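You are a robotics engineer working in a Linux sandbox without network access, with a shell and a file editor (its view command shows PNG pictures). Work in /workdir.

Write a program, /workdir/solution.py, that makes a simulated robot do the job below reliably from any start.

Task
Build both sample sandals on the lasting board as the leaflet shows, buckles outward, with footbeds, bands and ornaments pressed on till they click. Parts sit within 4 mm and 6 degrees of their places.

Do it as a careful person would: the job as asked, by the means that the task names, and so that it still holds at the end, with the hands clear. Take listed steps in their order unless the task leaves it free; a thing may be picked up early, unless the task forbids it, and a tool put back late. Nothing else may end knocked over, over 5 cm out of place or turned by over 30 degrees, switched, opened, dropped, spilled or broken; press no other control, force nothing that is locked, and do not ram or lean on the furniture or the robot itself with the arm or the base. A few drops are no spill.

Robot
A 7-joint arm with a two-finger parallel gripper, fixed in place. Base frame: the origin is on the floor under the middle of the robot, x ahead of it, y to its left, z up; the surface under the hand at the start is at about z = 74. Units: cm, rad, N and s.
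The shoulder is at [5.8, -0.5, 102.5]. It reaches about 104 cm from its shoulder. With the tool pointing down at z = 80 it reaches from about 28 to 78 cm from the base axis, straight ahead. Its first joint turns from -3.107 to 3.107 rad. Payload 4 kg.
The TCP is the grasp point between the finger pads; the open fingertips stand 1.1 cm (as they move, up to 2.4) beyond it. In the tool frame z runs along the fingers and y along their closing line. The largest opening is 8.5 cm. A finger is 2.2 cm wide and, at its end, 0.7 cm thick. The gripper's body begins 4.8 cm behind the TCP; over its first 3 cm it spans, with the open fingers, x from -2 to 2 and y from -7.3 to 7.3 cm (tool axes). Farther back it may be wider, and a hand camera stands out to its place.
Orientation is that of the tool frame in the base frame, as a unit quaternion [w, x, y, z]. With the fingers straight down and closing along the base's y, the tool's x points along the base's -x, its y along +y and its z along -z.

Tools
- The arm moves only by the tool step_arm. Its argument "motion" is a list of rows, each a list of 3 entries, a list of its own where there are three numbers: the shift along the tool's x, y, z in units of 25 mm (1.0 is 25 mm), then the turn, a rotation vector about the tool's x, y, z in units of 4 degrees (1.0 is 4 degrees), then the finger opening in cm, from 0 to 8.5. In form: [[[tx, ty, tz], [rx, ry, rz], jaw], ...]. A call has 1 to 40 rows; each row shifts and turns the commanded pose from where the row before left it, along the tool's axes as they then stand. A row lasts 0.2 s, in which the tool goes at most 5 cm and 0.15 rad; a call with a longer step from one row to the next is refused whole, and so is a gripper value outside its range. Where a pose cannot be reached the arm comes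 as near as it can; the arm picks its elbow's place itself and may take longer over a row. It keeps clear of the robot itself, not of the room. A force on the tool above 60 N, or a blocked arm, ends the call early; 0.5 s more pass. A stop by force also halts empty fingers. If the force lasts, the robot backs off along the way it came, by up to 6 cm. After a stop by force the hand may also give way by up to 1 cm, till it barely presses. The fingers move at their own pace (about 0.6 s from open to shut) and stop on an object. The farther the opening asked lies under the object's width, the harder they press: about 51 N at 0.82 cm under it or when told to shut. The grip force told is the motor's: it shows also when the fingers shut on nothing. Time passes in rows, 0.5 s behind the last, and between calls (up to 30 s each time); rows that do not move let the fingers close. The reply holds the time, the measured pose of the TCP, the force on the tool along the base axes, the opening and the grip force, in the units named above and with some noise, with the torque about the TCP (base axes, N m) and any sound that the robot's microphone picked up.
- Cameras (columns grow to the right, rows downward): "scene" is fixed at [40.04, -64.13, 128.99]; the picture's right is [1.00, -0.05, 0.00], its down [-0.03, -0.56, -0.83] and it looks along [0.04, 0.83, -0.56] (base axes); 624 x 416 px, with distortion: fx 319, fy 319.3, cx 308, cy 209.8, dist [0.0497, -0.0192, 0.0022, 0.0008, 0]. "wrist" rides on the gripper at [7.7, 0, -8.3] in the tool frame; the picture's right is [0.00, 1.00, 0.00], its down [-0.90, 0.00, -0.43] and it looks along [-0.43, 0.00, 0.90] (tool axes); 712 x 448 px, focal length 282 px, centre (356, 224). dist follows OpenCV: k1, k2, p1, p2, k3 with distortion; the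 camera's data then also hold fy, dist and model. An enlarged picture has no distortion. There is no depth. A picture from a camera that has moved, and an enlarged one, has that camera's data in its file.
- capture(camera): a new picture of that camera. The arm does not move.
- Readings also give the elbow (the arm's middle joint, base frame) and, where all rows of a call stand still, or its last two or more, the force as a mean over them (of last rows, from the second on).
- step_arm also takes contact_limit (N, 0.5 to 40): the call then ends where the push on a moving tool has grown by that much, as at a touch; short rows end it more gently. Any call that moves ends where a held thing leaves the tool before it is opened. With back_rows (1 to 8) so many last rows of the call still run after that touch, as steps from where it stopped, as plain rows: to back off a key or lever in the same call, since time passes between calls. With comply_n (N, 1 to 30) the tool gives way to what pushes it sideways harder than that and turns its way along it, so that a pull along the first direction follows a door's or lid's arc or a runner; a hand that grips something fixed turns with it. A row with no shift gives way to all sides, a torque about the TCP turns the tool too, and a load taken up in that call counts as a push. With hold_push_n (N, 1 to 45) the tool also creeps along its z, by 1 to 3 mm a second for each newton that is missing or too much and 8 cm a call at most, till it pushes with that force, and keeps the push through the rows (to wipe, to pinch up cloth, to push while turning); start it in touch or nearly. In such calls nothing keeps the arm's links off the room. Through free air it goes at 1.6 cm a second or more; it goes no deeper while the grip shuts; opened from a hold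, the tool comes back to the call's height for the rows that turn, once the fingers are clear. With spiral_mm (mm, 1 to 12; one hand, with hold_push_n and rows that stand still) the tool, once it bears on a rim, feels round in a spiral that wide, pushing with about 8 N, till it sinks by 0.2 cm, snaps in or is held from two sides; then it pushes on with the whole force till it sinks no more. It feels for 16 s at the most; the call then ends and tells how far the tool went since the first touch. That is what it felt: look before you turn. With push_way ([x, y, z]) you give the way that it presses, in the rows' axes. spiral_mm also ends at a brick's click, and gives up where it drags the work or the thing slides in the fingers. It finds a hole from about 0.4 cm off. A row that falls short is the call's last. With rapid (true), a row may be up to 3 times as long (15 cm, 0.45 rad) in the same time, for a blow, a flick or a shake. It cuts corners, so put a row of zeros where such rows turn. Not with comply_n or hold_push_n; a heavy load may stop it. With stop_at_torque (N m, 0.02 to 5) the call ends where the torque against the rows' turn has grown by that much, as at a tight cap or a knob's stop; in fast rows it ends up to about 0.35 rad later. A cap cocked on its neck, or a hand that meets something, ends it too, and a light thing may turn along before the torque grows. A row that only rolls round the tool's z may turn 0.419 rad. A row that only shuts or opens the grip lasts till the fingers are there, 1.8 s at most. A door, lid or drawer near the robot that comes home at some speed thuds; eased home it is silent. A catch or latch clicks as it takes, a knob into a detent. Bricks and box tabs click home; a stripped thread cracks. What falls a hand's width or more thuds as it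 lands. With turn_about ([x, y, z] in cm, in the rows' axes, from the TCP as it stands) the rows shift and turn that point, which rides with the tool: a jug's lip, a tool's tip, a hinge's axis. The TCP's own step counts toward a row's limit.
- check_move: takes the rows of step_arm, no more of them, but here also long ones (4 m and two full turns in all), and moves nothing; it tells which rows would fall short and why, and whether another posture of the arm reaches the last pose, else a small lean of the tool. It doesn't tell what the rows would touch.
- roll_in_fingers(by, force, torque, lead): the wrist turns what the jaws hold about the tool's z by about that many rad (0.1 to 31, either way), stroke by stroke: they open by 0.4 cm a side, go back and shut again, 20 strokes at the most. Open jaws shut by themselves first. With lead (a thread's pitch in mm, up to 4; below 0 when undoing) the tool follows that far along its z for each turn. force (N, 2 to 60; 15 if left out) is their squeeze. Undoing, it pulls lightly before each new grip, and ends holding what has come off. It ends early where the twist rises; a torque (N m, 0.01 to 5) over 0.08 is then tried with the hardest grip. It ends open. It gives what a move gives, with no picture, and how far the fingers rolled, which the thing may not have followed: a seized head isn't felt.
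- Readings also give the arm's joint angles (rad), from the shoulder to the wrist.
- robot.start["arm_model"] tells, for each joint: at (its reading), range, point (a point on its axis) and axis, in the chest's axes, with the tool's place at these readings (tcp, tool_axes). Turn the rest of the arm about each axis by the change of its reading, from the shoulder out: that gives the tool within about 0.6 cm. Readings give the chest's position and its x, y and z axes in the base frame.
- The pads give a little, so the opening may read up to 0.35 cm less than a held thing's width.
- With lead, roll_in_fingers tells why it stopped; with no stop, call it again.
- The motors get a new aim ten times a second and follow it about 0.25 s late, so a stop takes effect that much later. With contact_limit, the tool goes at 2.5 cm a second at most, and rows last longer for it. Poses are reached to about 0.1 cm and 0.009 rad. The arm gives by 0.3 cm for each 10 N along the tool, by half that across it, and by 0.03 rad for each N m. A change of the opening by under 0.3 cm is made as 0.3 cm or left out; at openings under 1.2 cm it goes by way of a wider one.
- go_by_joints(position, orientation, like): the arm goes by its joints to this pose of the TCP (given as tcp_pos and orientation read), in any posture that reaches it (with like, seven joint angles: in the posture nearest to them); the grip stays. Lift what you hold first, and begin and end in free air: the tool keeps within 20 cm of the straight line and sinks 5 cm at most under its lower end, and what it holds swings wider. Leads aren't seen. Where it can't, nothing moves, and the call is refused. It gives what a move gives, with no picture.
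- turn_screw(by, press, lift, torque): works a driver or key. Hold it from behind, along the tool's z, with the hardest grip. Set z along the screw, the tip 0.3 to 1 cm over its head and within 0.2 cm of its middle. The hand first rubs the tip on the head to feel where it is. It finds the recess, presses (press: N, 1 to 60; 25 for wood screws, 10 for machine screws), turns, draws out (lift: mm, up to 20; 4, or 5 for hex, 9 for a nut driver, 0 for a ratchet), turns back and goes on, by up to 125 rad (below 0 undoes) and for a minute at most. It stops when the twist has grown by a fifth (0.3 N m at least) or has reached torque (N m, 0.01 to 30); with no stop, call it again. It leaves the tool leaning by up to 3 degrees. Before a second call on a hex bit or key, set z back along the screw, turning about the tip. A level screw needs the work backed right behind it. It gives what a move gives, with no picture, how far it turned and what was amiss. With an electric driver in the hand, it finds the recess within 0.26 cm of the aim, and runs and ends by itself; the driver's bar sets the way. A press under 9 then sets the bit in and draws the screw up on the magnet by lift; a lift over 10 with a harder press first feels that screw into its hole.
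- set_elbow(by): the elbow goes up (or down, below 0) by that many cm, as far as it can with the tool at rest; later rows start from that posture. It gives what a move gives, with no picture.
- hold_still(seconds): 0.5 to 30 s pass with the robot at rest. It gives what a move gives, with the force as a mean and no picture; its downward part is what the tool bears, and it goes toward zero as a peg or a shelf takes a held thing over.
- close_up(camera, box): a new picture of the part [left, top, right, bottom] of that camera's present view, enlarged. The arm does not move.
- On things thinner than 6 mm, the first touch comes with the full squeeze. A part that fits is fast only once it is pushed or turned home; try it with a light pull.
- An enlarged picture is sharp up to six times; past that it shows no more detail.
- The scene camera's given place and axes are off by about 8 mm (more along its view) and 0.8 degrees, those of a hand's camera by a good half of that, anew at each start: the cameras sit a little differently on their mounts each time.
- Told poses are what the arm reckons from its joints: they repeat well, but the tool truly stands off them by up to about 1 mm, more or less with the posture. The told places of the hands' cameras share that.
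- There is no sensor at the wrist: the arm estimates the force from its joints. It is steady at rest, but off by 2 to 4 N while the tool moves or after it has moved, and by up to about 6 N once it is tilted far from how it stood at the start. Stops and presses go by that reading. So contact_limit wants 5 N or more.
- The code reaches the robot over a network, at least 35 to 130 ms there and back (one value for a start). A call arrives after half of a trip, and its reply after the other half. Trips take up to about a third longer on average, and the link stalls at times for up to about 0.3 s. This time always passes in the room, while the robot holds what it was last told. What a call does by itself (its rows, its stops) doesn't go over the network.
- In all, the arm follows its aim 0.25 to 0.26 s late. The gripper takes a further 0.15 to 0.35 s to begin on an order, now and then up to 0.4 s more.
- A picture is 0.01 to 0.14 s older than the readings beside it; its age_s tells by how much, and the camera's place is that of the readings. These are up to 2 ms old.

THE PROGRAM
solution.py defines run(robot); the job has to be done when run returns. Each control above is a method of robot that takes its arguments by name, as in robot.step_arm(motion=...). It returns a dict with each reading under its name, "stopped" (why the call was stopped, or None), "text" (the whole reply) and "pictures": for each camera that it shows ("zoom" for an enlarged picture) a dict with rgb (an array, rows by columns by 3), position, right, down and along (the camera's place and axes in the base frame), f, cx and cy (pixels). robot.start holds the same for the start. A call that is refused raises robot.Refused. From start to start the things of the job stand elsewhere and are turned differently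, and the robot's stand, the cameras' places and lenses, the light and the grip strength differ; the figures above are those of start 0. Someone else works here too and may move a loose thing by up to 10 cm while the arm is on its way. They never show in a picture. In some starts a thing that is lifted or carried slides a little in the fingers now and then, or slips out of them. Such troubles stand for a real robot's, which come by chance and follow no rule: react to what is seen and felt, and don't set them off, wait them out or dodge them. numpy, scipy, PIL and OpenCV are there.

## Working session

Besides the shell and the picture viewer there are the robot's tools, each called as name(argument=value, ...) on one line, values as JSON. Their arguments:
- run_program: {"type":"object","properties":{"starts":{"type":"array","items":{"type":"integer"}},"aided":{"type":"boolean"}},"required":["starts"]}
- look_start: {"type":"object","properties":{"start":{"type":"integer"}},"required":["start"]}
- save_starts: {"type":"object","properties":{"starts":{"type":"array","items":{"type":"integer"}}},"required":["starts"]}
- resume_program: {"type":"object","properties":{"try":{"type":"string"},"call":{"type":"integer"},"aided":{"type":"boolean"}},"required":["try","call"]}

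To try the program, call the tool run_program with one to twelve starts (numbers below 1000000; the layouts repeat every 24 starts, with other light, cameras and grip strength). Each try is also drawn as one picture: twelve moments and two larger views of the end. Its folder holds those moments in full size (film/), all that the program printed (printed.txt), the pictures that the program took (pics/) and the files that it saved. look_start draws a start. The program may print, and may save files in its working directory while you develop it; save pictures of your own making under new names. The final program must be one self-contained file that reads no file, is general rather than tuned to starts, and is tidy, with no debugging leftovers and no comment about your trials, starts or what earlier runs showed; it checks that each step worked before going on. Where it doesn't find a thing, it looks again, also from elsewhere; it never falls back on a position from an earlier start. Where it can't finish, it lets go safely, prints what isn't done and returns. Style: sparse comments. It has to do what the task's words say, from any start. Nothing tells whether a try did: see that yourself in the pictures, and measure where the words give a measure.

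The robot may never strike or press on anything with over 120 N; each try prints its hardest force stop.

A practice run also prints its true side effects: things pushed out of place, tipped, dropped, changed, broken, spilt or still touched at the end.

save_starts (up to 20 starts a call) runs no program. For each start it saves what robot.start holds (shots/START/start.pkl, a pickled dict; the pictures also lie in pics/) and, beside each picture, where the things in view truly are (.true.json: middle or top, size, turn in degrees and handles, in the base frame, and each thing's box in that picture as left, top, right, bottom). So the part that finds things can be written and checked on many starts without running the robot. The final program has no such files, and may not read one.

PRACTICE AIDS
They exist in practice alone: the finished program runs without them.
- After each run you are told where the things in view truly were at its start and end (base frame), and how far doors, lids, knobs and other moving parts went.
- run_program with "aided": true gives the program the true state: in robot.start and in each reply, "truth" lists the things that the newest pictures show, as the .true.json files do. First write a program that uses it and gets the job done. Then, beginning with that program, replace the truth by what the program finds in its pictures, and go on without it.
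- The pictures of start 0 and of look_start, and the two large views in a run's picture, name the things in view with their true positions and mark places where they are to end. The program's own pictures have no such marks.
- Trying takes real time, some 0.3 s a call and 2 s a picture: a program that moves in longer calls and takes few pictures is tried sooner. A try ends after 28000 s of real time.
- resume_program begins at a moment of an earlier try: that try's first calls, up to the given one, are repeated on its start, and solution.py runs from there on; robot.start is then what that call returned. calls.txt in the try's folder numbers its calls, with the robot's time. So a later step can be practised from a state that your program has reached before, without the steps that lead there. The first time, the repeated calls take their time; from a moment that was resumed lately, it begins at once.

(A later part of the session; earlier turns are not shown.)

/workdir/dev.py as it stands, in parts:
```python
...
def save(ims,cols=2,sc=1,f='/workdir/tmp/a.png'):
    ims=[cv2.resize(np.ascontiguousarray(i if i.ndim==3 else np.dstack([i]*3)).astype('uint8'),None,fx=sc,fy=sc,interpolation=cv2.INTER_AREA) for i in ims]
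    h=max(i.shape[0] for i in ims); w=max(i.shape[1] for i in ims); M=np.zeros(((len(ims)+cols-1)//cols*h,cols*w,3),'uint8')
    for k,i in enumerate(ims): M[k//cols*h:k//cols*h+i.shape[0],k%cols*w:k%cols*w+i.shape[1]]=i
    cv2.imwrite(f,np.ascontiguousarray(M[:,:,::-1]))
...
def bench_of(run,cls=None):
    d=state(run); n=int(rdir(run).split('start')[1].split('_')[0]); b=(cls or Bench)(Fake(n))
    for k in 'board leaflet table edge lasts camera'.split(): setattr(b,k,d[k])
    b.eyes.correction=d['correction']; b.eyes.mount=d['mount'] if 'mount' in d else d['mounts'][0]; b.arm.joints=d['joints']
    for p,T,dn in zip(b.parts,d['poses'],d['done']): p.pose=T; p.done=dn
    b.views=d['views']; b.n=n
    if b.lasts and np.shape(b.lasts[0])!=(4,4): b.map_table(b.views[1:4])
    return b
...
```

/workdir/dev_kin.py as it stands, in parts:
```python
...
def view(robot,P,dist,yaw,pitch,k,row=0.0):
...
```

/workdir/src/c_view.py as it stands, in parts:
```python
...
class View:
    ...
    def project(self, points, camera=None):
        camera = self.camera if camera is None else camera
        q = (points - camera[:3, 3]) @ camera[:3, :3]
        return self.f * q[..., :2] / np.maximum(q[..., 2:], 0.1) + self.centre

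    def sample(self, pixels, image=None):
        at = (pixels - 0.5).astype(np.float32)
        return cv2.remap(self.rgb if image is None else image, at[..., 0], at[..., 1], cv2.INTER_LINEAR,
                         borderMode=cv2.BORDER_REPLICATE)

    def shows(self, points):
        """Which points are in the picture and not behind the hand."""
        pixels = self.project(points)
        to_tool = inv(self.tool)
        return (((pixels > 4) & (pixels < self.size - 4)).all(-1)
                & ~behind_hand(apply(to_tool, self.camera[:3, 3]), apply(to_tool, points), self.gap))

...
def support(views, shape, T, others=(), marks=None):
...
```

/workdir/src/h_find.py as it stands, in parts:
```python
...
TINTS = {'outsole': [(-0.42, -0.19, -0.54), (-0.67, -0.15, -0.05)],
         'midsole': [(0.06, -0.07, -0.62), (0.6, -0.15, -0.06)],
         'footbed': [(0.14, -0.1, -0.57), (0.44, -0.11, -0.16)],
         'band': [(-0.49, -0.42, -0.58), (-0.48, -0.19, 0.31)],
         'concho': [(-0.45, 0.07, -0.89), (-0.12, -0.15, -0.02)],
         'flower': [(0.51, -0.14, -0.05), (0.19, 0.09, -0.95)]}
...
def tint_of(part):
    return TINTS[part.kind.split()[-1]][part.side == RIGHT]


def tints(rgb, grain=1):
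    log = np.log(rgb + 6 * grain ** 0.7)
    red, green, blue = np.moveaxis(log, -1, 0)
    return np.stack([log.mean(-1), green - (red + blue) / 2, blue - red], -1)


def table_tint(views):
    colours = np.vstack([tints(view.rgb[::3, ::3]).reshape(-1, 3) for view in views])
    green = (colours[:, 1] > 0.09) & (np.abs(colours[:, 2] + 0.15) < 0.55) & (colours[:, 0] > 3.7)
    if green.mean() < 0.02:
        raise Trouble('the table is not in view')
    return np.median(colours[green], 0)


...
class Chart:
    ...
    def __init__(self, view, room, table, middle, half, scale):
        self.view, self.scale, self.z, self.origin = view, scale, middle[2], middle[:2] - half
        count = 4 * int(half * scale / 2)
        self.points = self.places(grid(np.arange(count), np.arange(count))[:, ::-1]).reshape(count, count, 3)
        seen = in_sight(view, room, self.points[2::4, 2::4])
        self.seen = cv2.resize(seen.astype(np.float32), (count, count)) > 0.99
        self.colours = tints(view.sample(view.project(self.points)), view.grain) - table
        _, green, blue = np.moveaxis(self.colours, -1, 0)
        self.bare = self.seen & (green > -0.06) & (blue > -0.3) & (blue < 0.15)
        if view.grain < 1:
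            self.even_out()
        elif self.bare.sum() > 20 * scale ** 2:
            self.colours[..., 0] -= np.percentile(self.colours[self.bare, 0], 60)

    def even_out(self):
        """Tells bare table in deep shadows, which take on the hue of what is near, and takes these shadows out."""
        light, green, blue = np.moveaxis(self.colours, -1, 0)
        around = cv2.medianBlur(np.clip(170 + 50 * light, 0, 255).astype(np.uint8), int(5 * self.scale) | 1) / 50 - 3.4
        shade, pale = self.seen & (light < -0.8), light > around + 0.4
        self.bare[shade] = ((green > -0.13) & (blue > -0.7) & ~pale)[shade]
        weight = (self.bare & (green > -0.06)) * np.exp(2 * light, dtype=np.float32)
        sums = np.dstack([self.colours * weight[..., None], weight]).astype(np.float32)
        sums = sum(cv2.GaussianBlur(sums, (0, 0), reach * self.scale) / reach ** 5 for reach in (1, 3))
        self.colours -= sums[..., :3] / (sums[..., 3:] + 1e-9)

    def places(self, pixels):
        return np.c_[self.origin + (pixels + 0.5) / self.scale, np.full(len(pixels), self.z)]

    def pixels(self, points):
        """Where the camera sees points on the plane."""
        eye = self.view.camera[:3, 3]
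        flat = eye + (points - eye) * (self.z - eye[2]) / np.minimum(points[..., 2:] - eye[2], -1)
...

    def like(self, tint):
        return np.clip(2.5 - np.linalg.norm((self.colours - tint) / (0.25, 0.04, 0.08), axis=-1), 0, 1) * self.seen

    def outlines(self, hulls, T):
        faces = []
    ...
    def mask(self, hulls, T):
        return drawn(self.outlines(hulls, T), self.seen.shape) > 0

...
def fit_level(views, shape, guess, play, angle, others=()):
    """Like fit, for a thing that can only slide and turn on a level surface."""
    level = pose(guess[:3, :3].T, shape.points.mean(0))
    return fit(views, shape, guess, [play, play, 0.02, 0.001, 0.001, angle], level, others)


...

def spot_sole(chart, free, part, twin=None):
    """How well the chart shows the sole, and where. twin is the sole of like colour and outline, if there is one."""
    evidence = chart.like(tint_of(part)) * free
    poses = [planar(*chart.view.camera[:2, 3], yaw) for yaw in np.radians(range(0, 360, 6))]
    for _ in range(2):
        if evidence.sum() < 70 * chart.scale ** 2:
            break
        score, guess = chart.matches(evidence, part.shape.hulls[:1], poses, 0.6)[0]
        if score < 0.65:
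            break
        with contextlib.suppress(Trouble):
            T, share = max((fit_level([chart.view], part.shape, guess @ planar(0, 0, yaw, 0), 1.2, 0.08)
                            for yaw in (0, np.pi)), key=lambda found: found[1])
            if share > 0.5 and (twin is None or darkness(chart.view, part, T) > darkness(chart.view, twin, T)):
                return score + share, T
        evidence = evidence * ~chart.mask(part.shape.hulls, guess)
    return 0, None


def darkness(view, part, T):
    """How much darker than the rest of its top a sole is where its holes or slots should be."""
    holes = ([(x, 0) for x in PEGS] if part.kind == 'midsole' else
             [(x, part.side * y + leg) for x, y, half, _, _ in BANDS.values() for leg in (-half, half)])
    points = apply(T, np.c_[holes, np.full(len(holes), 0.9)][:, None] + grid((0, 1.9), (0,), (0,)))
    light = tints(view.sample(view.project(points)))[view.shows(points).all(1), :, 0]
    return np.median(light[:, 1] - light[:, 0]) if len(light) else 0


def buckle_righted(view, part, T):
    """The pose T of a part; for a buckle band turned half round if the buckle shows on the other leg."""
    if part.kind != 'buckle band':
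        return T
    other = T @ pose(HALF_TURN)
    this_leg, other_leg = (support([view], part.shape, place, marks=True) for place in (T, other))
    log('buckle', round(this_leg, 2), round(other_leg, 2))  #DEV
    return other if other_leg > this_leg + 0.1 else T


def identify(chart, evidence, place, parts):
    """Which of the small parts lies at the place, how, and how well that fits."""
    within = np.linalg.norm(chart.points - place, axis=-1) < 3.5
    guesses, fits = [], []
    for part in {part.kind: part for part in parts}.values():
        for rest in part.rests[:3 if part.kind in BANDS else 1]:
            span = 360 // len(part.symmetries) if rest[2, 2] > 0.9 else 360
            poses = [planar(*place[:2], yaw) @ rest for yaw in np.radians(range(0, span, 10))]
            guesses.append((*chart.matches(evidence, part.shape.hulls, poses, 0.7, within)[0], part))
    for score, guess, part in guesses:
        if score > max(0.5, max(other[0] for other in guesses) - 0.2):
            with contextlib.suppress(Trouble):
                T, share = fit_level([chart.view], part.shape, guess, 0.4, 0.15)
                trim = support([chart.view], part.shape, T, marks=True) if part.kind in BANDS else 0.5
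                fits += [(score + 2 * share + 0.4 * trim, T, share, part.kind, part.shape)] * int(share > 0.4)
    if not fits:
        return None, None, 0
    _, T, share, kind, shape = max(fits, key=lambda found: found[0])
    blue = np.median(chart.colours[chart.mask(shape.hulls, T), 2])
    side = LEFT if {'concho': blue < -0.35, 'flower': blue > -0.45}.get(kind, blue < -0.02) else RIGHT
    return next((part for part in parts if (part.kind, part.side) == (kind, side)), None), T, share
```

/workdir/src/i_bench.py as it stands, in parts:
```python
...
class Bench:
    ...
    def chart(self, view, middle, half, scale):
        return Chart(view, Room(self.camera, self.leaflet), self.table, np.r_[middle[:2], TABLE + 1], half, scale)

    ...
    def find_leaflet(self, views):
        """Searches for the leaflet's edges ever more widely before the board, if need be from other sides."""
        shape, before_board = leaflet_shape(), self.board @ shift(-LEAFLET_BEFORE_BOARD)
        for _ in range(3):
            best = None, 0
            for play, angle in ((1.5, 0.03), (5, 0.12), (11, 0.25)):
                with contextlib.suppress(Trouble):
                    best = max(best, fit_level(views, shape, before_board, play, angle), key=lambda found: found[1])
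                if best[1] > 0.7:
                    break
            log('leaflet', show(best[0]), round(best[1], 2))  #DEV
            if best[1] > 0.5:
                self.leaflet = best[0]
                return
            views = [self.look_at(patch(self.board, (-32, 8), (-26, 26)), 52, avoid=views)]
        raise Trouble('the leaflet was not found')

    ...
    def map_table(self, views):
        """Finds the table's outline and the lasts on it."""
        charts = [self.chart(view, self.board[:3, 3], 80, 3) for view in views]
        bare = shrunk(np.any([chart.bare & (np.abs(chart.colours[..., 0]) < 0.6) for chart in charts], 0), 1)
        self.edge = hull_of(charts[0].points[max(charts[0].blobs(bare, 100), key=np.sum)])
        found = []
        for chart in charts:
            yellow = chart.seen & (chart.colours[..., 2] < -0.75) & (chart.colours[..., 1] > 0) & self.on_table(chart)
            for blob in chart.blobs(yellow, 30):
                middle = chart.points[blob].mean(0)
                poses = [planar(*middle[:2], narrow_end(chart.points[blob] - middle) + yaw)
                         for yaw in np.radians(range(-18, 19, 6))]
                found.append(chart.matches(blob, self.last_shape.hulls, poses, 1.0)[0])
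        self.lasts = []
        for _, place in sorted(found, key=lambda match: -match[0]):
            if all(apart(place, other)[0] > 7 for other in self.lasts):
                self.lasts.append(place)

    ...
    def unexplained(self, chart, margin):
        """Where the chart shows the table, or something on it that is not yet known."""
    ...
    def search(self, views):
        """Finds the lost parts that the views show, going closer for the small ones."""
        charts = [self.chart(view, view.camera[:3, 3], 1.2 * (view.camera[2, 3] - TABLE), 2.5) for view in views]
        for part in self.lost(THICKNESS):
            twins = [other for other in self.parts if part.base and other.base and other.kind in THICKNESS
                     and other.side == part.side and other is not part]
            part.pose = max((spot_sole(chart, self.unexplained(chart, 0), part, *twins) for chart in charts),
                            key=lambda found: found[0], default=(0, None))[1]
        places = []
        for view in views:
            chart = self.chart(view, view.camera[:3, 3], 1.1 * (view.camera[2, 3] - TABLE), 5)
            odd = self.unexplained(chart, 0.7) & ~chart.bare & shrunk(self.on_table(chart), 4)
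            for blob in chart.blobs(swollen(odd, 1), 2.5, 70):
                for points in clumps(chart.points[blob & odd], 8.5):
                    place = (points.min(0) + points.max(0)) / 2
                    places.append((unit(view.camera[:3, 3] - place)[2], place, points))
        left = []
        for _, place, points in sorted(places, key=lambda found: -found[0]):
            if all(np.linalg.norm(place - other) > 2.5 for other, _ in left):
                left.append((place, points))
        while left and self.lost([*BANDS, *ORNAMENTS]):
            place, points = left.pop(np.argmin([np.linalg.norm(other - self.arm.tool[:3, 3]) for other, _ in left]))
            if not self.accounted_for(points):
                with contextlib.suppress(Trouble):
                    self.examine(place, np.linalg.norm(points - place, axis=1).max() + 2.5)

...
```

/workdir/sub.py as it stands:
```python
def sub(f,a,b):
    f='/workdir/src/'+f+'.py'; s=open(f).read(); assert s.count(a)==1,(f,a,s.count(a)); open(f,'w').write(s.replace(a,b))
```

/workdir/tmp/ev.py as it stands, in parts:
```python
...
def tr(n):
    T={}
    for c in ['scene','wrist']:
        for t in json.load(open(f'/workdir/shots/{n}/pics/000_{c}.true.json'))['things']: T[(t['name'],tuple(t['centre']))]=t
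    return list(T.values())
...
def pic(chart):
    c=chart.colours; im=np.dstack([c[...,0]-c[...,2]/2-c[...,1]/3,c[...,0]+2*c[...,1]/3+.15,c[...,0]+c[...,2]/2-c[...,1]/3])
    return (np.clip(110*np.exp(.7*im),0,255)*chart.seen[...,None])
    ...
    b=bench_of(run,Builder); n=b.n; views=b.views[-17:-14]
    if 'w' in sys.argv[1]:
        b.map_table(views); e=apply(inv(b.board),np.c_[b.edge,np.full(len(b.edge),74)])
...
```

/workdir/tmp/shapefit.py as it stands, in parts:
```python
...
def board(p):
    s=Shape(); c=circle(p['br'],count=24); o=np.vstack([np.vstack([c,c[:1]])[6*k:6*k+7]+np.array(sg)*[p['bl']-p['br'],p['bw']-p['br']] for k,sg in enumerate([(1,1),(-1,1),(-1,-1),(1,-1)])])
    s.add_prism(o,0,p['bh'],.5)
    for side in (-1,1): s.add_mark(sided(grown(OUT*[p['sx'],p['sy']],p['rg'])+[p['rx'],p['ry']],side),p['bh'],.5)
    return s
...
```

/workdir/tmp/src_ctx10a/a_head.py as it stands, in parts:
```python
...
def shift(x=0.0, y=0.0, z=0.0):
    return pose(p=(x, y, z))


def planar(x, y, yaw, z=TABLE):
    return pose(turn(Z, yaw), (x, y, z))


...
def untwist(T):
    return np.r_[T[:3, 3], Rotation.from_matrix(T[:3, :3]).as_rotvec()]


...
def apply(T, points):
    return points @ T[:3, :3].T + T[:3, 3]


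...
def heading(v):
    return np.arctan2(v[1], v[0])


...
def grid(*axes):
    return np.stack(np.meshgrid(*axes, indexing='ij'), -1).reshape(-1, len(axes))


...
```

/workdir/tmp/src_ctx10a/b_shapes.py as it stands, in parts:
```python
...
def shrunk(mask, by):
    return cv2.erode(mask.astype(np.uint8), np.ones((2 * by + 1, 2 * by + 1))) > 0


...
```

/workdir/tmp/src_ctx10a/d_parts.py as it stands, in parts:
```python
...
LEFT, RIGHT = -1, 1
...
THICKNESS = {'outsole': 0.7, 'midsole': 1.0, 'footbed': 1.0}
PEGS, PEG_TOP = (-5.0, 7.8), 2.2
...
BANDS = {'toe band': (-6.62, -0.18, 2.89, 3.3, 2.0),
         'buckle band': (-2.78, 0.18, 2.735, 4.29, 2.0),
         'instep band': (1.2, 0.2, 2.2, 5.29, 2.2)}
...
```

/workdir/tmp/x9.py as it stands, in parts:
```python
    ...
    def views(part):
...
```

View /workdir/tmp/a.png

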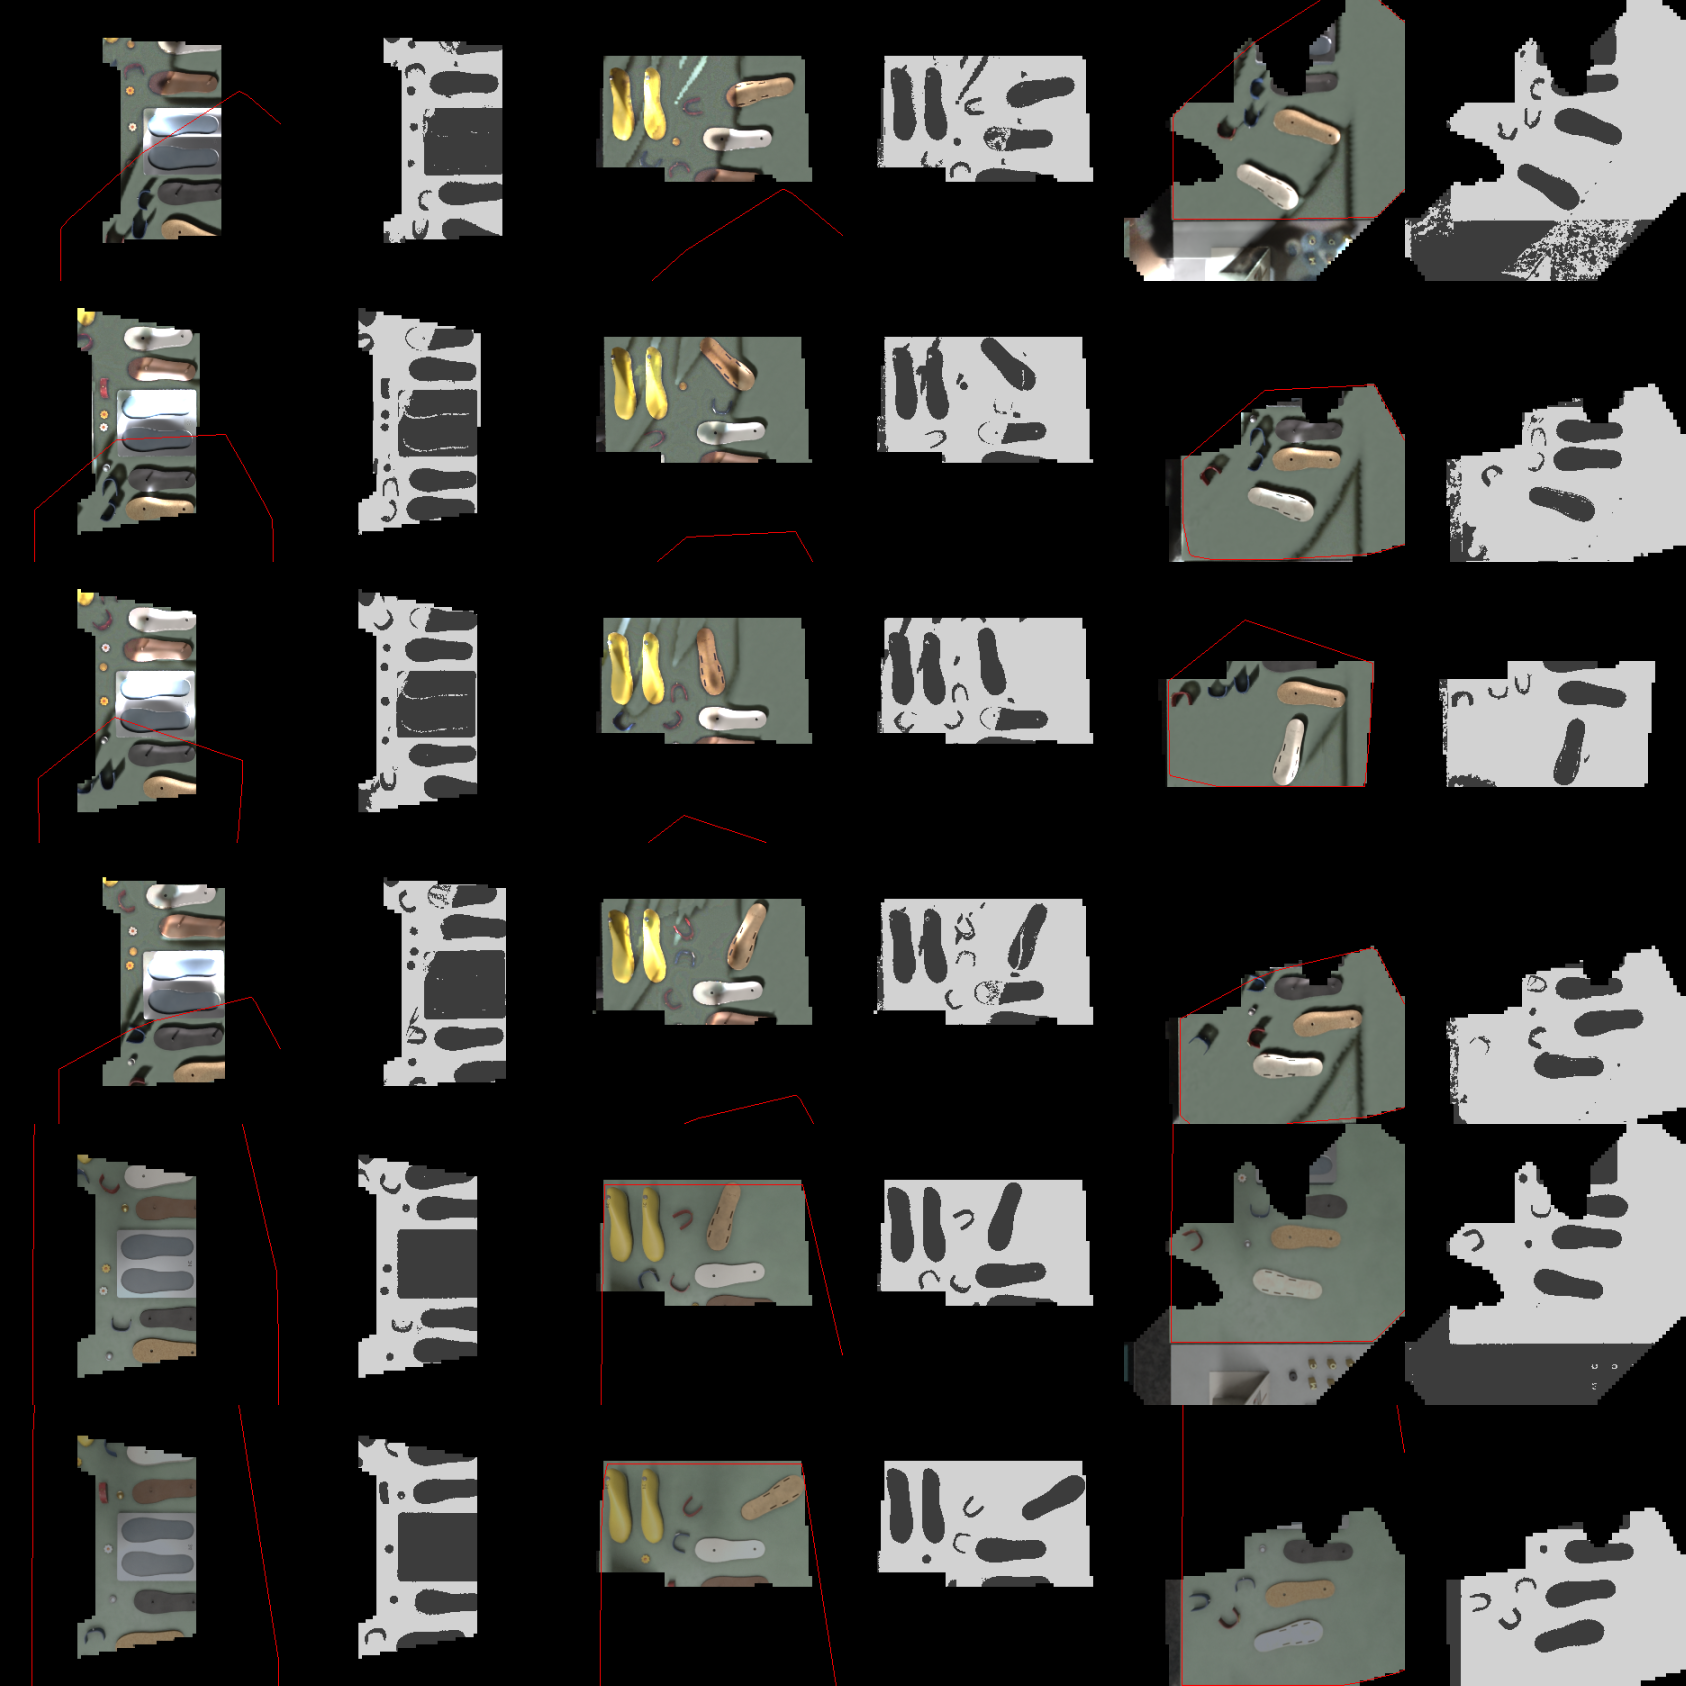

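View /workdir/tmp/b.png

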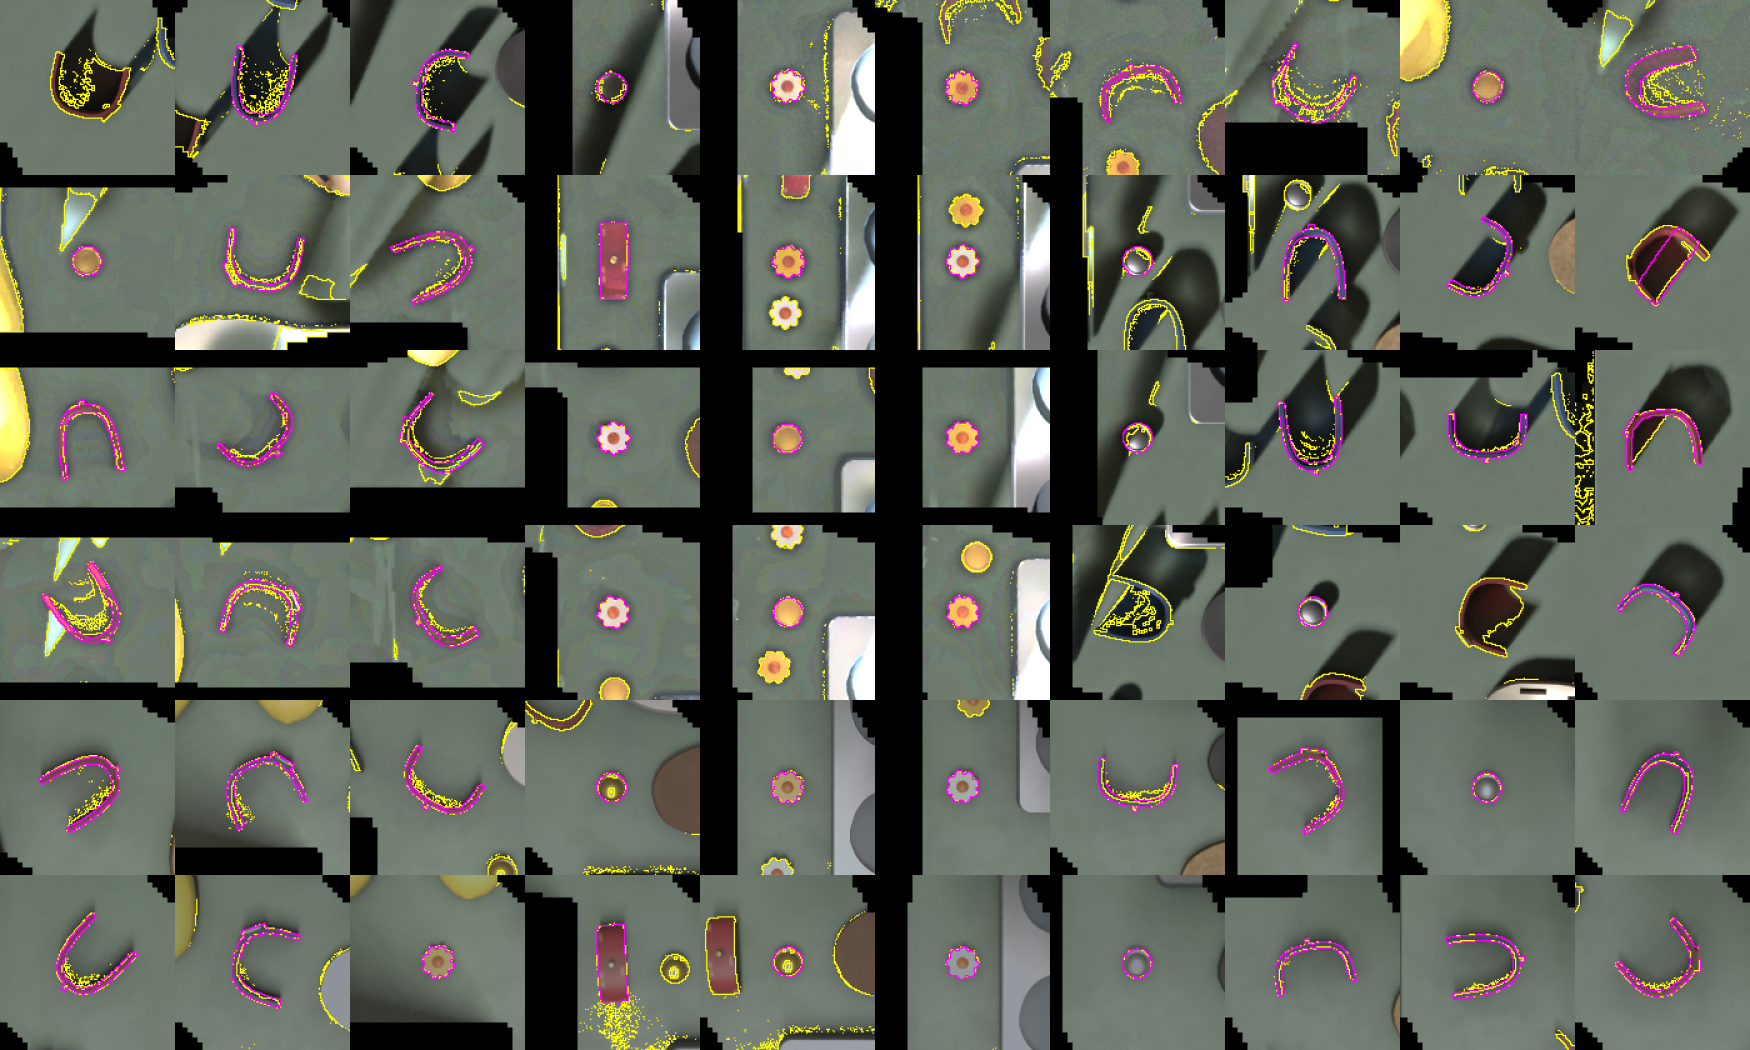

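```bash
cd /workdir && python - <<'E'
from sub import sub
s=open('src/h_find.py').read()
a=s.index("        _, green, blue = np.moveaxis(self.colours, -1, 0)\n        self.bare"); b=s.index("    def places(self, pixels)")
s=s[:a]+'''        _, green, blue = np.moveaxis(self.colours, -1, 0)
        self.bare = self.seen & (green > -0.06) & (blue > -0.3) & (blue < 0.15)
        self.readings = [self.colours]
        if view.grain < 1:
            self.even_out()
        else:
            if self.bare.sum() > 20 * scale ** 2:
                self.colours[..., 0] -= np.percentile(self.colours[self.bare, 0], 60)
            self.plain = self.bare & (np.abs(self.colours[..., 0]) < 0.6)

    def even_out(self):
        """Tells bare table in deep shadows, which take on the hue of what is near, and takes these shadows out."""
        light, green, blue = np.moveaxis(self.colours, -1, 0)
        around = cv2.medianBlur(np.clip(170 + 50 * light, 0, 255).astype(np.uint8), int(5 * self.scale) | 1) / 50 - 3.4
        shade, least_green = self.seen & (light < -0.8), np.interp(light, (-2, -1.4), (-0.13, -0.07))
        self.bare[shade] = ((green > least_green) & (blue > -0.7) & (light < around + 0.4))[shade]
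        self.plain = shrunk(self.bare & (cv2.blur(green, (3, 3)) > -0.07), 1)
        weight = self.plain * np.exp(2 * light)
        sums = np.dstack([self.colours * weight[..., None], weight]).astype(np.float32)
        sums = sum(cv2.GaussianBlur(sums, (0, 0), reach * self.scale) / reach ** 5 for reach in (1, 3))
        self.colours = self.colours - sums[..., :3] / (sums[..., 3:] + 1e-9)
        self.readings.append(self.colours)

'''+s[b:]
open('src/h_find.py','w').write(s)
sub('h_find','''        return np.clip(2.5 - np.linalg.norm((self.colours - tint) / (0.25, 0.04, 0.08), axis=-1), 0, 1) * self.seen
''','''        gap = np.linalg.norm(np.subtract(self.readings, tint) / (0.25, 0.04, 0.08), axis=-1).min(0)
        return np.clip(2.5 - gap, 0, 1) * self.seen
''')
sub('i_bench','''shrunk(np.any([chart.bare & (np.abs(chart.colours[..., 0]) < 0.6) for chart in charts], 0), 1)''','''shrunk(np.any([chart.plain for chart in charts], 0), 1)''')
sub('h_find','''    guesses, fits = [], []
    for part in {part.kind: part for part in parts}.values():
''','''    guesses, fits = [], []
    # In hard light a band tints its own shadow.
    readings = [evidence, evidence & (chart.colours[..., 0] > -1)][:len(chart.readings)]
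    for part, evidence in itertools.product({part.kind: part for part in parts}.values(), readings):
''')
E
python tmp/ev.py ws 046_start58 053_start306 053_start335 053_start358
```

```text
58 edge [-39. -57.] [38. 60.] lasts [[-23.0, -42.0], [-33.0, -42.0]]
   ['left outsole:LOST'] 17 places; missed []
58 buc:ok:0.88 ins:ok:0.88 toe:ok:0.93 con:ok:0.99 flo:ok:0.72 flo:ok:0.66 toe:ok:0.84 buc:ok:0.62 con:ok:0.90 ins:ok:0.70
306 edge [-39. -57.] [37. 62.] lasts [[-33.0, -42.0], [-23.0, -42.0]]
   ['left outsole:LOST', 'left footbed:LOST'] 22 places; missed []
306 con:ok:0.97 buc:ok:0.90 ins:ok:0.93 toe:ok:0.88 flo:ok:0.80 flo:ok:0.90 con:ok:0.94 ins:ok:0.99 toe:ok:0.95 buc:ok:0.91
335 edge [-39. -59.] [26. 56.] lasts [[-24.0, -42.0], [-33.0, -41.0]]
   ['left outsole:LOST', 'right outsole:BAD(1.1,-0)', 'left midsole:BAD(0.6,0)', 'right midsole:BAD(0.7,-0)', 'left footbed:LOST', 'right footbed:BAD(1.0,-0)'] 21 places; missed []
335 ins:ok:0.93 toe:ok:0.92 buc:ok:0.92 flo:ok:1.00 con:ok:0.96 flo:ok:0.99 con:ok:0.97 ins:ok:0.88 toe:ok:0.97 buc:ok:0.94
358 edge [-40. -57.] [38. 60.] lasts [[-23.0, -43.0], [-33.0, -42.0]]
   [] 16 places; missed []
358 ins:ok:0.88 buc:ok:0.74 toe:ok:0.92 flo:ok:0.94 con:ok:0.94 flo:ok:0.92 ins:ok:0.86 con:ok:0.94 buc:ok:0.82 toe:ok:0.98
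```

```bash
cd /workdir && cat > tmp/ev2.py <<'E'
exec(open('tmp/ev.py').read().split('RUNS=')[0])
ims=[]
for run in ['046_start58','053_start306','053_start335','053_start358']:
    b=bench_of(run,Builder); n=b.n; views=b.views[-17:-14]; b.map_table(views)
    print(n,b.board[:3,3],np.degrees(heading(b.board[:,0])).round(2),untwist(b.eyes.correction),[round(support([v],b.board_shape,b.board),2) for v in [views[0]]+b.views[-14:-10]])
    for k in (0,4):
        p=b.parts[k]; t=[t for t in tr(n) if t['name']==p.name][0]; T=planar(*t['centre'][:2],np.radians(t['yaw']-90))
        for v in views[:2]:
            chart=b.chart(v,np.array(t['centre']),14,6); m=chart.mask(p.shape.hulls,T); m=shrunk(m,2)&chart.seen
            if m.sum()<1500: continue
            lit=m&(chart.readings[0][...,0]>-.9); dk=m&(chart.readings[0][...,0]<-1.2)
            print('  ',p.name,tint_of(p),int(m.sum()/36),'like',chart.like(tint_of(p))[m].mean().round(2),'lit',(lit.sum()/m.sum()).round(2),np.median(chart.readings[0][lit],0) if lit.any() else '','dark',(np.median(chart.readings[0][dk],0),np.median(chart.colours[dk],0)) if dk.any() else '')
            ims+=[pic(chart),np.dstack([chart.like(tint_of(p))*255]*3)]
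save(ims,8,1)
E
python tmp/ev2.py
```

```text
58 [66.999 18.    74.   ] 0.15 [ 0.049 -0.153 -0.464  0.004 -0.004 -0.008] [np.float64(0.23), np.float64(0.5), np.float64(0.2), np.float64(0.23), np.float64(0.48)]
   left outsole (-0.42, -0.19, -0.54) 115 like 0.52 lit 0.68 [-0.625 -0.193 -0.676] dark (array([-2.597, -0.294, -0.599], dtype=float32), array([-0.422, -0.303, -0.402], dtype=float32))
   left outsole (-0.42, -0.19, -0.54) 76 like 0.45 lit 0.53 [-0.68  -0.193 -0.649] dark (array([-2.647, -0.284, -0.545], dtype=float32), array([-0.426, -0.29 , -0.378], dtype=float32))
   left footbed (0.14, -0.1, -0.57) 116 like 0.66 lit 0.8 [-0.337 -0.098 -0.658] dark (array([-2.195, -0.178, -0.942], dtype=float32), array([-0.39 , -0.187, -0.789], dtype=float32))
306 [72.008 27.89  74.   ] 0.23 [ 0.206 -0.227 -0.664 -0.004  0.005 -0.012] [np.float64(0.46), np.float64(0.19), np.float64(0.36), np.float64(0.38), np.float64(0.35)]
   left outsole (-0.42, -0.19, -0.54) 114 like 0.39 lit 0.3 [-0.843 -0.172 -0.633] dark (array([-2.318, -0.161, -0.865], dtype=float32), array([-0.316, -0.222, -0.598], dtype=float32))
   left outsole (-0.42, -0.19, -0.54) 51 like 0.34 lit 0.3 [-0.859 -0.178 -0.614] dark (array([-2.757, -0.217, -0.877], dtype=float32), array([-0.315, -0.276, -0.625], dtype=float32))
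   left footbed (0.14, -0.1, -0.57) 115 like 0.18 lit 0.17 [-0.659 -0.078 -0.676] dark (array([-2.338, -0.07 , -1.139], dtype=float32), array([-0.004, -0.138, -0.881], dtype=float32))
335 [62.042 18.023 74.   ] -0.0 [-0.288 -0.261 -0.789  0.004 -0.005 -0.004] [np.float64(0.16), np.float64(0.16), np.float64(0.11), np.float64(0.05), np.float64(0.11)]
   left outsole (-0.42, -0.19, -0.54) 114 like 0.38 lit 0.36 [-0.816 -0.188 -0.594] dark (array([-2.135, -0.17 , -0.921], dtype=float32), array([-0.18 , -0.24 , -0.606], dtype=float32))
   left footbed (0.14, -0.1, -0.57) 113 like 0.01 lit 0.0  dark (array([-2.156, -0.045, -1.133], dtype=float32), array([ 0.193, -0.134, -0.84 ], dtype=float32))
358 [67.088 32.915 74.   ] -0.11 [-0.292 -0.167  0.239 -0.001  0.008 -0.013] [np.float64(0.46), np.float64(0.45), np.float64(0.45), np.float64(0.48), np.float64(0.44)]
   left outsole (-0.42, -0.19, -0.54) 114 like 0.6 lit 0.5 [-0.827 -0.198 -0.614] dark (array([-1.719, -0.191, -0.856], dtype=float32), array([ 0.349, -0.229, -0.691], dtype=float32))
   left outsole (-0.42, -0.19, -0.54) 68 like 0.54 lit 0.4 [-0.848 -0.205 -0.571] dark (array([-1.917, -0.198, -0.772], dtype=float32), array([ 0.164, -0.228, -0.641], dtype=float32))
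   left footbed (0.14, -0.1, -0.57) 112 like 0.62 lit 0.7 [-0.568 -0.107 -0.63 ] dark (array([-2.223, -0.093, -0.94 ], dtype=float32), array([-0.248, -0.117, -0.811], dtype=float32))
```

View /workdir/tmp/a.png

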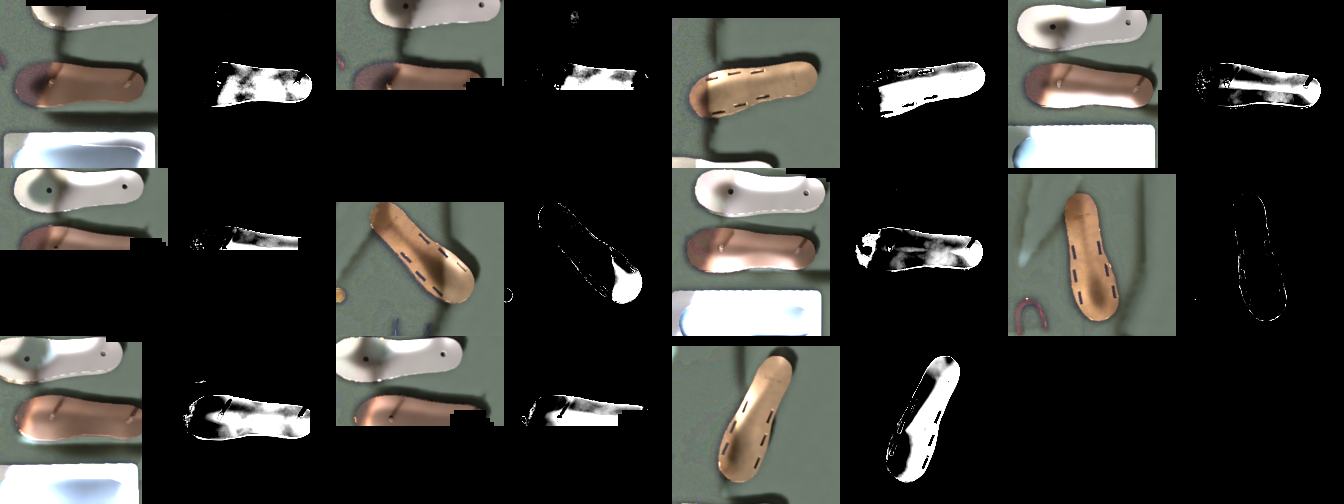

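```bash
cd /workdir && sed -i 's/views=b.views\[-17:-14\]$/views=b.views[-17:-14]\n    for v in b.views: v.camera=v.told@b.eyes.correction/' tmp/ev.py && cat > tmp/ev2.py <<'E'
exec(open('tmp/ev.py').read().split('RUNS=')[0])
for run in ['046_start58','053_start306','053_start335','053_start358','053_start305','053_start386']:
    b=bench_of(run,Builder); n=b.n
    for v in b.views: v.camera=v.told@b.eyes.correction
    for p in b.parts[:6]:
        t=[t for t in tr(n) if t['name']==p.name][0]; T=planar(*t['centre'][:2],np.radians(t['yaw']-90)); mid=(p.points.min(0)+p.points.max(0))/2; T=T@shift(-mid[0],-mid[1]); o=[]
        for v in b.views[-17:-14]:
            if v.shows(apply(T,p.points)).mean()<.85: continue
            S,sh=fit_level([v],p.shape,T,.6,.05); chart=b.chart(v,np.array(t['centre']),14,3); m=shrunk(chart.mask(p.shape.hulls,S),1)&chart.seen
            o.append(f"sh {sh:.2f} dark {darkness(v,b.parts[2+(p.side==RIGHT)],S):.2f} {darkness(v,b.parts[4+(p.side==RIGHT)],S):.2f} col {np.median(chart.colours[m],0).round(2)}")
        print(n,p.name,*o)
E
python tmp/ev2.py | sort -k2,3 -s
```

```text
58 left footbed sh 0.82 dark 0.06 1.32 col [ 0.17 -0.12 -0.64]
306 left footbed sh 0.86 dark -0.04 0.76 col [ 0.02 -0.14 -0.84]
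335 left footbed sh 1.00 dark -0.01 0.82 col [ 0.17 -0.14 -0.86]
358 left footbed sh 0.96 dark 0.08 1.61 col [ 0.21 -0.12 -0.64]
305 left footbed sh 0.99 dark 0.01 1.13 col [-0.04 -0.1  -0.57]
386 left footbed sh 0.99 dark 0.00 1.27 col [ 0.09 -0.08 -0.54]
58 left midsole sh 0.95 dark 1.76 0.01 col [ 0.15 -0.11 -0.65]
306 left midsole sh 0.94 dark 2.35 0.01 col [ 0.32 -0.08 -0.63] sh 0.89 dark 2.72 -0.02 col [ 0.15 -0.1  -0.63]
335 left midsole sh 0.99 dark 2.05 0.01 col [ 0.15 -0.11 -0.63]
358 left midsole sh 0.81 dark 2.53 0.01 col [ 0.22 -0.11 -0.64]
305 left midsole sh 1.00 dark 0.69 0.00 col [-0.02 -0.07 -0.62]
386 left midsole sh 0.99 dark 0.78 -0.01 col [-0.05 -0.07 -0.59]
58 left outsole sh 0.84 dark -0.20 0.18 col [-0.38 -0.2  -0.64]
306 left outsole sh 0.84 dark -0.31 0.12 col [-0.06 -0.22 -0.55]
335 left outsole sh 0.84 dark -0.35 0.11 col [ 0.11 -0.24 -0.54]
358 left outsole sh 0.89 dark -0.31 0.10 col [-0.08 -0.21 -0.59]
305 left outsole
386 left outsole sh 0.88 dark 0.39 0.05 col [-0.42 -0.18 -0.53]
58 right footbed sh 1.00 dark -0.02 0.81 col [ 0.62 -0.14 -0.21]
306 right footbed sh 0.86 dark -0.01 1.63 col [ 0.52 -0.13 -0.19]
335 right footbed sh 0.95 dark 0.03 1.87 col [ 0.58 -0.13 -0.21]
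358 right footbed sh 0.85 dark -0.01 1.35 col [ 0.54 -0.14 -0.22]
305 right footbed sh 1.00 dark 0.00 0.86 col [ 0.38 -0.1  -0.11]
386 right footbed sh 0.99 dark 0.01 0.55 col [ 0.25 -0.15  0.09]
58 right midsole sh 0.99 dark 1.57 0.07 col [ 0.66 -0.17 -0.09]
306 right midsole sh 0.93 dark 1.01 0.06 col [ 0.65 -0.16 -0.08] sh 1.00 dark 2.04 0.08 col [ 0.69 -0.15 -0.09]
335 right midsole sh 0.94 dark 1.60 0.06 col [ 0.68 -0.17 -0.08] sh 1.00 dark 2.30 0.07 col [ 0.82 -0.17 -0.09]
358 right midsole sh 0.94 dark 0.80 0.13 col [ 0.58 -0.16 -0.09] sh 1.00 dark 1.59 0.14 col [ 0.67 -0.16 -0.09]
305 right midsole sh 1.00 dark 1.30 0.01 col [ 0.54 -0.14 -0.07]
386 right midsole sh 1.00 dark 1.18 0.01 col [ 0.48 -0.12 -0.01]
58 right outsole sh 0.75 dark 1.24 0.07 col [-0.75 -0.18 -0.06]
306 right outsole sh 0.78 dark 1.79 0.06 col [-0.57 -0.17 -0.04] sh 0.88 dark -0.07 0.06 col [-0.6  -0.19 -0.07]
335 right outsole sh 0.90 dark 1.45 0.05 col [-0.67 -0.17 -0.03]
358 right outsole sh 0.78 dark 1.19 0.06 col [-0.71 -0.18 -0.05] sh 0.92 dark -0.21 0.13 col [-0.78 -0.19 -0.06]
305 right outsole
386 right outsole sh 0.90 dark 0.67 0.05 col [-0.76 -0.15 -0.04] sh 0.95 dark 0.65 0.04 col [-0.74 -0.15 -0.04]
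```

```bash
cd /workdir && python - <<'E'
from sub import sub
sub('h_find','''    def like(self, tint):
        gap = np.linalg.norm(np.subtract(self.readings, tint) / (0.25, 0.04, 0.08), axis=-1).min(0)
        return np.clip(2.5 - gap, 0, 1) * self.seen
''','''    def like(self, tint, slack=1):
        return np.clip(2.5 - tint_gap(self.readings, tint).min(0) / slack, 0, 1) * (self.seen & ~self.bare)
''')
sub('h_find','''def table_tint(views):''','''def tint_gap(colours, tint):
    return np.linalg.norm(np.subtract(colours, tint) / (0.25, 0.04, 0.08), axis=-1)


def table_tint(views):''')
sub('h_find','''    evidence = chart.like(tint_of(part)) * free
''','''    evidence = chart.like(tint_of(part), 2 if chart.shaded else 1) * free
''')
sub('h_find','''    for _ in range(2):
        if evidence.sum()''','''    for _ in range(3):
        if evidence.sum()''')
sub('h_find','''            if share > 0.5 and (twin is None or darkness(chart.view, part, T) > darkness(chart.view, twin, T)):
                return score + share, T
''','''            if share > 0.5 and sole_kind(chart, part, T) == part.kind:
                return score + share, T
''')
sub('h_find','''def spot_sole(chart, free, part, twin=None):
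    """How well the chart shows the sole, and where. twin is the sole of like colour and outline, if there is one."""
''','''def spot_sole(chart, free, part):
    """How well the chart shows the sole, and where."""
''')
s=open('src/h_find.py').read()
a=s.index("def darkness("); b=s.index("def buckle_righted")
s=s[:a]+'''def sole_kind(chart, part, T):
    """Which sole of the part's outline lies at T: the outsole is told by its colour, the others by holes or slots."""
    colour = np.median(chart.colours[chart.mask(part.shape.hulls, T) & chart.seen], 0)
    if min(THICKNESS, key=lambda kind: tint_gap(colour, TINTS[kind][part.side == RIGHT])) == 'outsole':
        return 'outsole'
    holes = darkness(chart.view, [(x, 0) for x in PEGS], T)
    slots = darkness(chart.view, [(x, part.side * y + leg) for x, y, half, _, _ in BANDS.values()
                                  for leg in (-half, half)], T)
    return 'midsole' if holes > slots else 'footbed'


def darkness(view, holes, T):
    """How much darker than the rest of its top a sole is where there would be holes."""
    points = apply(T, np.c_[holes, np.full(len(holes), 0.9)][:, None] + grid((0, 1.9), (0,), (0,)))
    light = tints(view.sample(view.project(points)))[view.shows(points).all(1), :, 0]
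    return np.median(light[:, 1] - light[:, 0]) if len(light) else 0


'''+s[b:]
open('src/h_find.py','w').write(s)
sub('h_find','''        self.readings = [self.colours]
        if view.grain < 1:
''','''        self.readings, self.shaded = [self.colours], view.grain < 1
        if self.shaded:
''')
sub('h_find','[:len(chart.readings)]','[:1 + chart.shaded]')
sub('i_bench','''            twins = [other for other in self.parts if part.base and other.base and other.kind in THICKNESS
                     and other.side == part.side and other is not part]
            part.pose = max((spot_sole(chart, self.unexplained(chart, 0), part, *twins) for chart in charts),
''','''            part.pose = max((spot_sole(chart, self.unexplained(chart, 0), part) for chart in charts),
''')
E
sed -i "s/^    if 'w' in sys.argv\[1\]:/&\n        v=b.views[-18]; B=spot_board(b.chart(v,v.camera[:3,3],60,2),b.board_shape); print(n,'board',None if B is None else B[:3,3])/" tmp/ev.py; python tmp/ev.py w
```

```text
58 board [66.993 18.157 73.81 ]
58 edge [-40. -22.] [39. 60.] lasts []
   ['right midsole:LOST', 'left footbed:LOST'] 7 places; missed ['toe band', 'instep band', 'concho ornament', 'buckle band']
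306 board [72.113 27.949 73.927]
306 edge [-39. -57.] [38. 62.] lasts [[-24.0, -43.0], [-33.0, -43.0]]
   ['left footbed:LOST'] 19 places; missed []
335 board [62.09  18.024 74.064]
335 edge [-40. -59.] [27. 57.] lasts [[-24.0, -43.0], [-33.0, -43.0]]
   [] 14 places; missed []
358 board [67.083 32.891 74.08 ]
358 edge [-40. -57.] [38. 60.] lasts [[-23.0, -43.0], [-33.0, -43.0]]
   [] 16 places; missed []
305 board [66.878 23.014 74.025]
305 edge [-40. -57.] [38. 60.] lasts [[-23.0, -43.0], [-33.0, -43.0]]
   [] 10 places; missed ['instep band']
386 board [62.034 22.99  74.052]
386 edge [-40. -58.] [38. 60.] lasts [[-33.0, -43.0], [-23.0, -43.0]]
   ['right footbed:LOST'] 10 places; missed []
```

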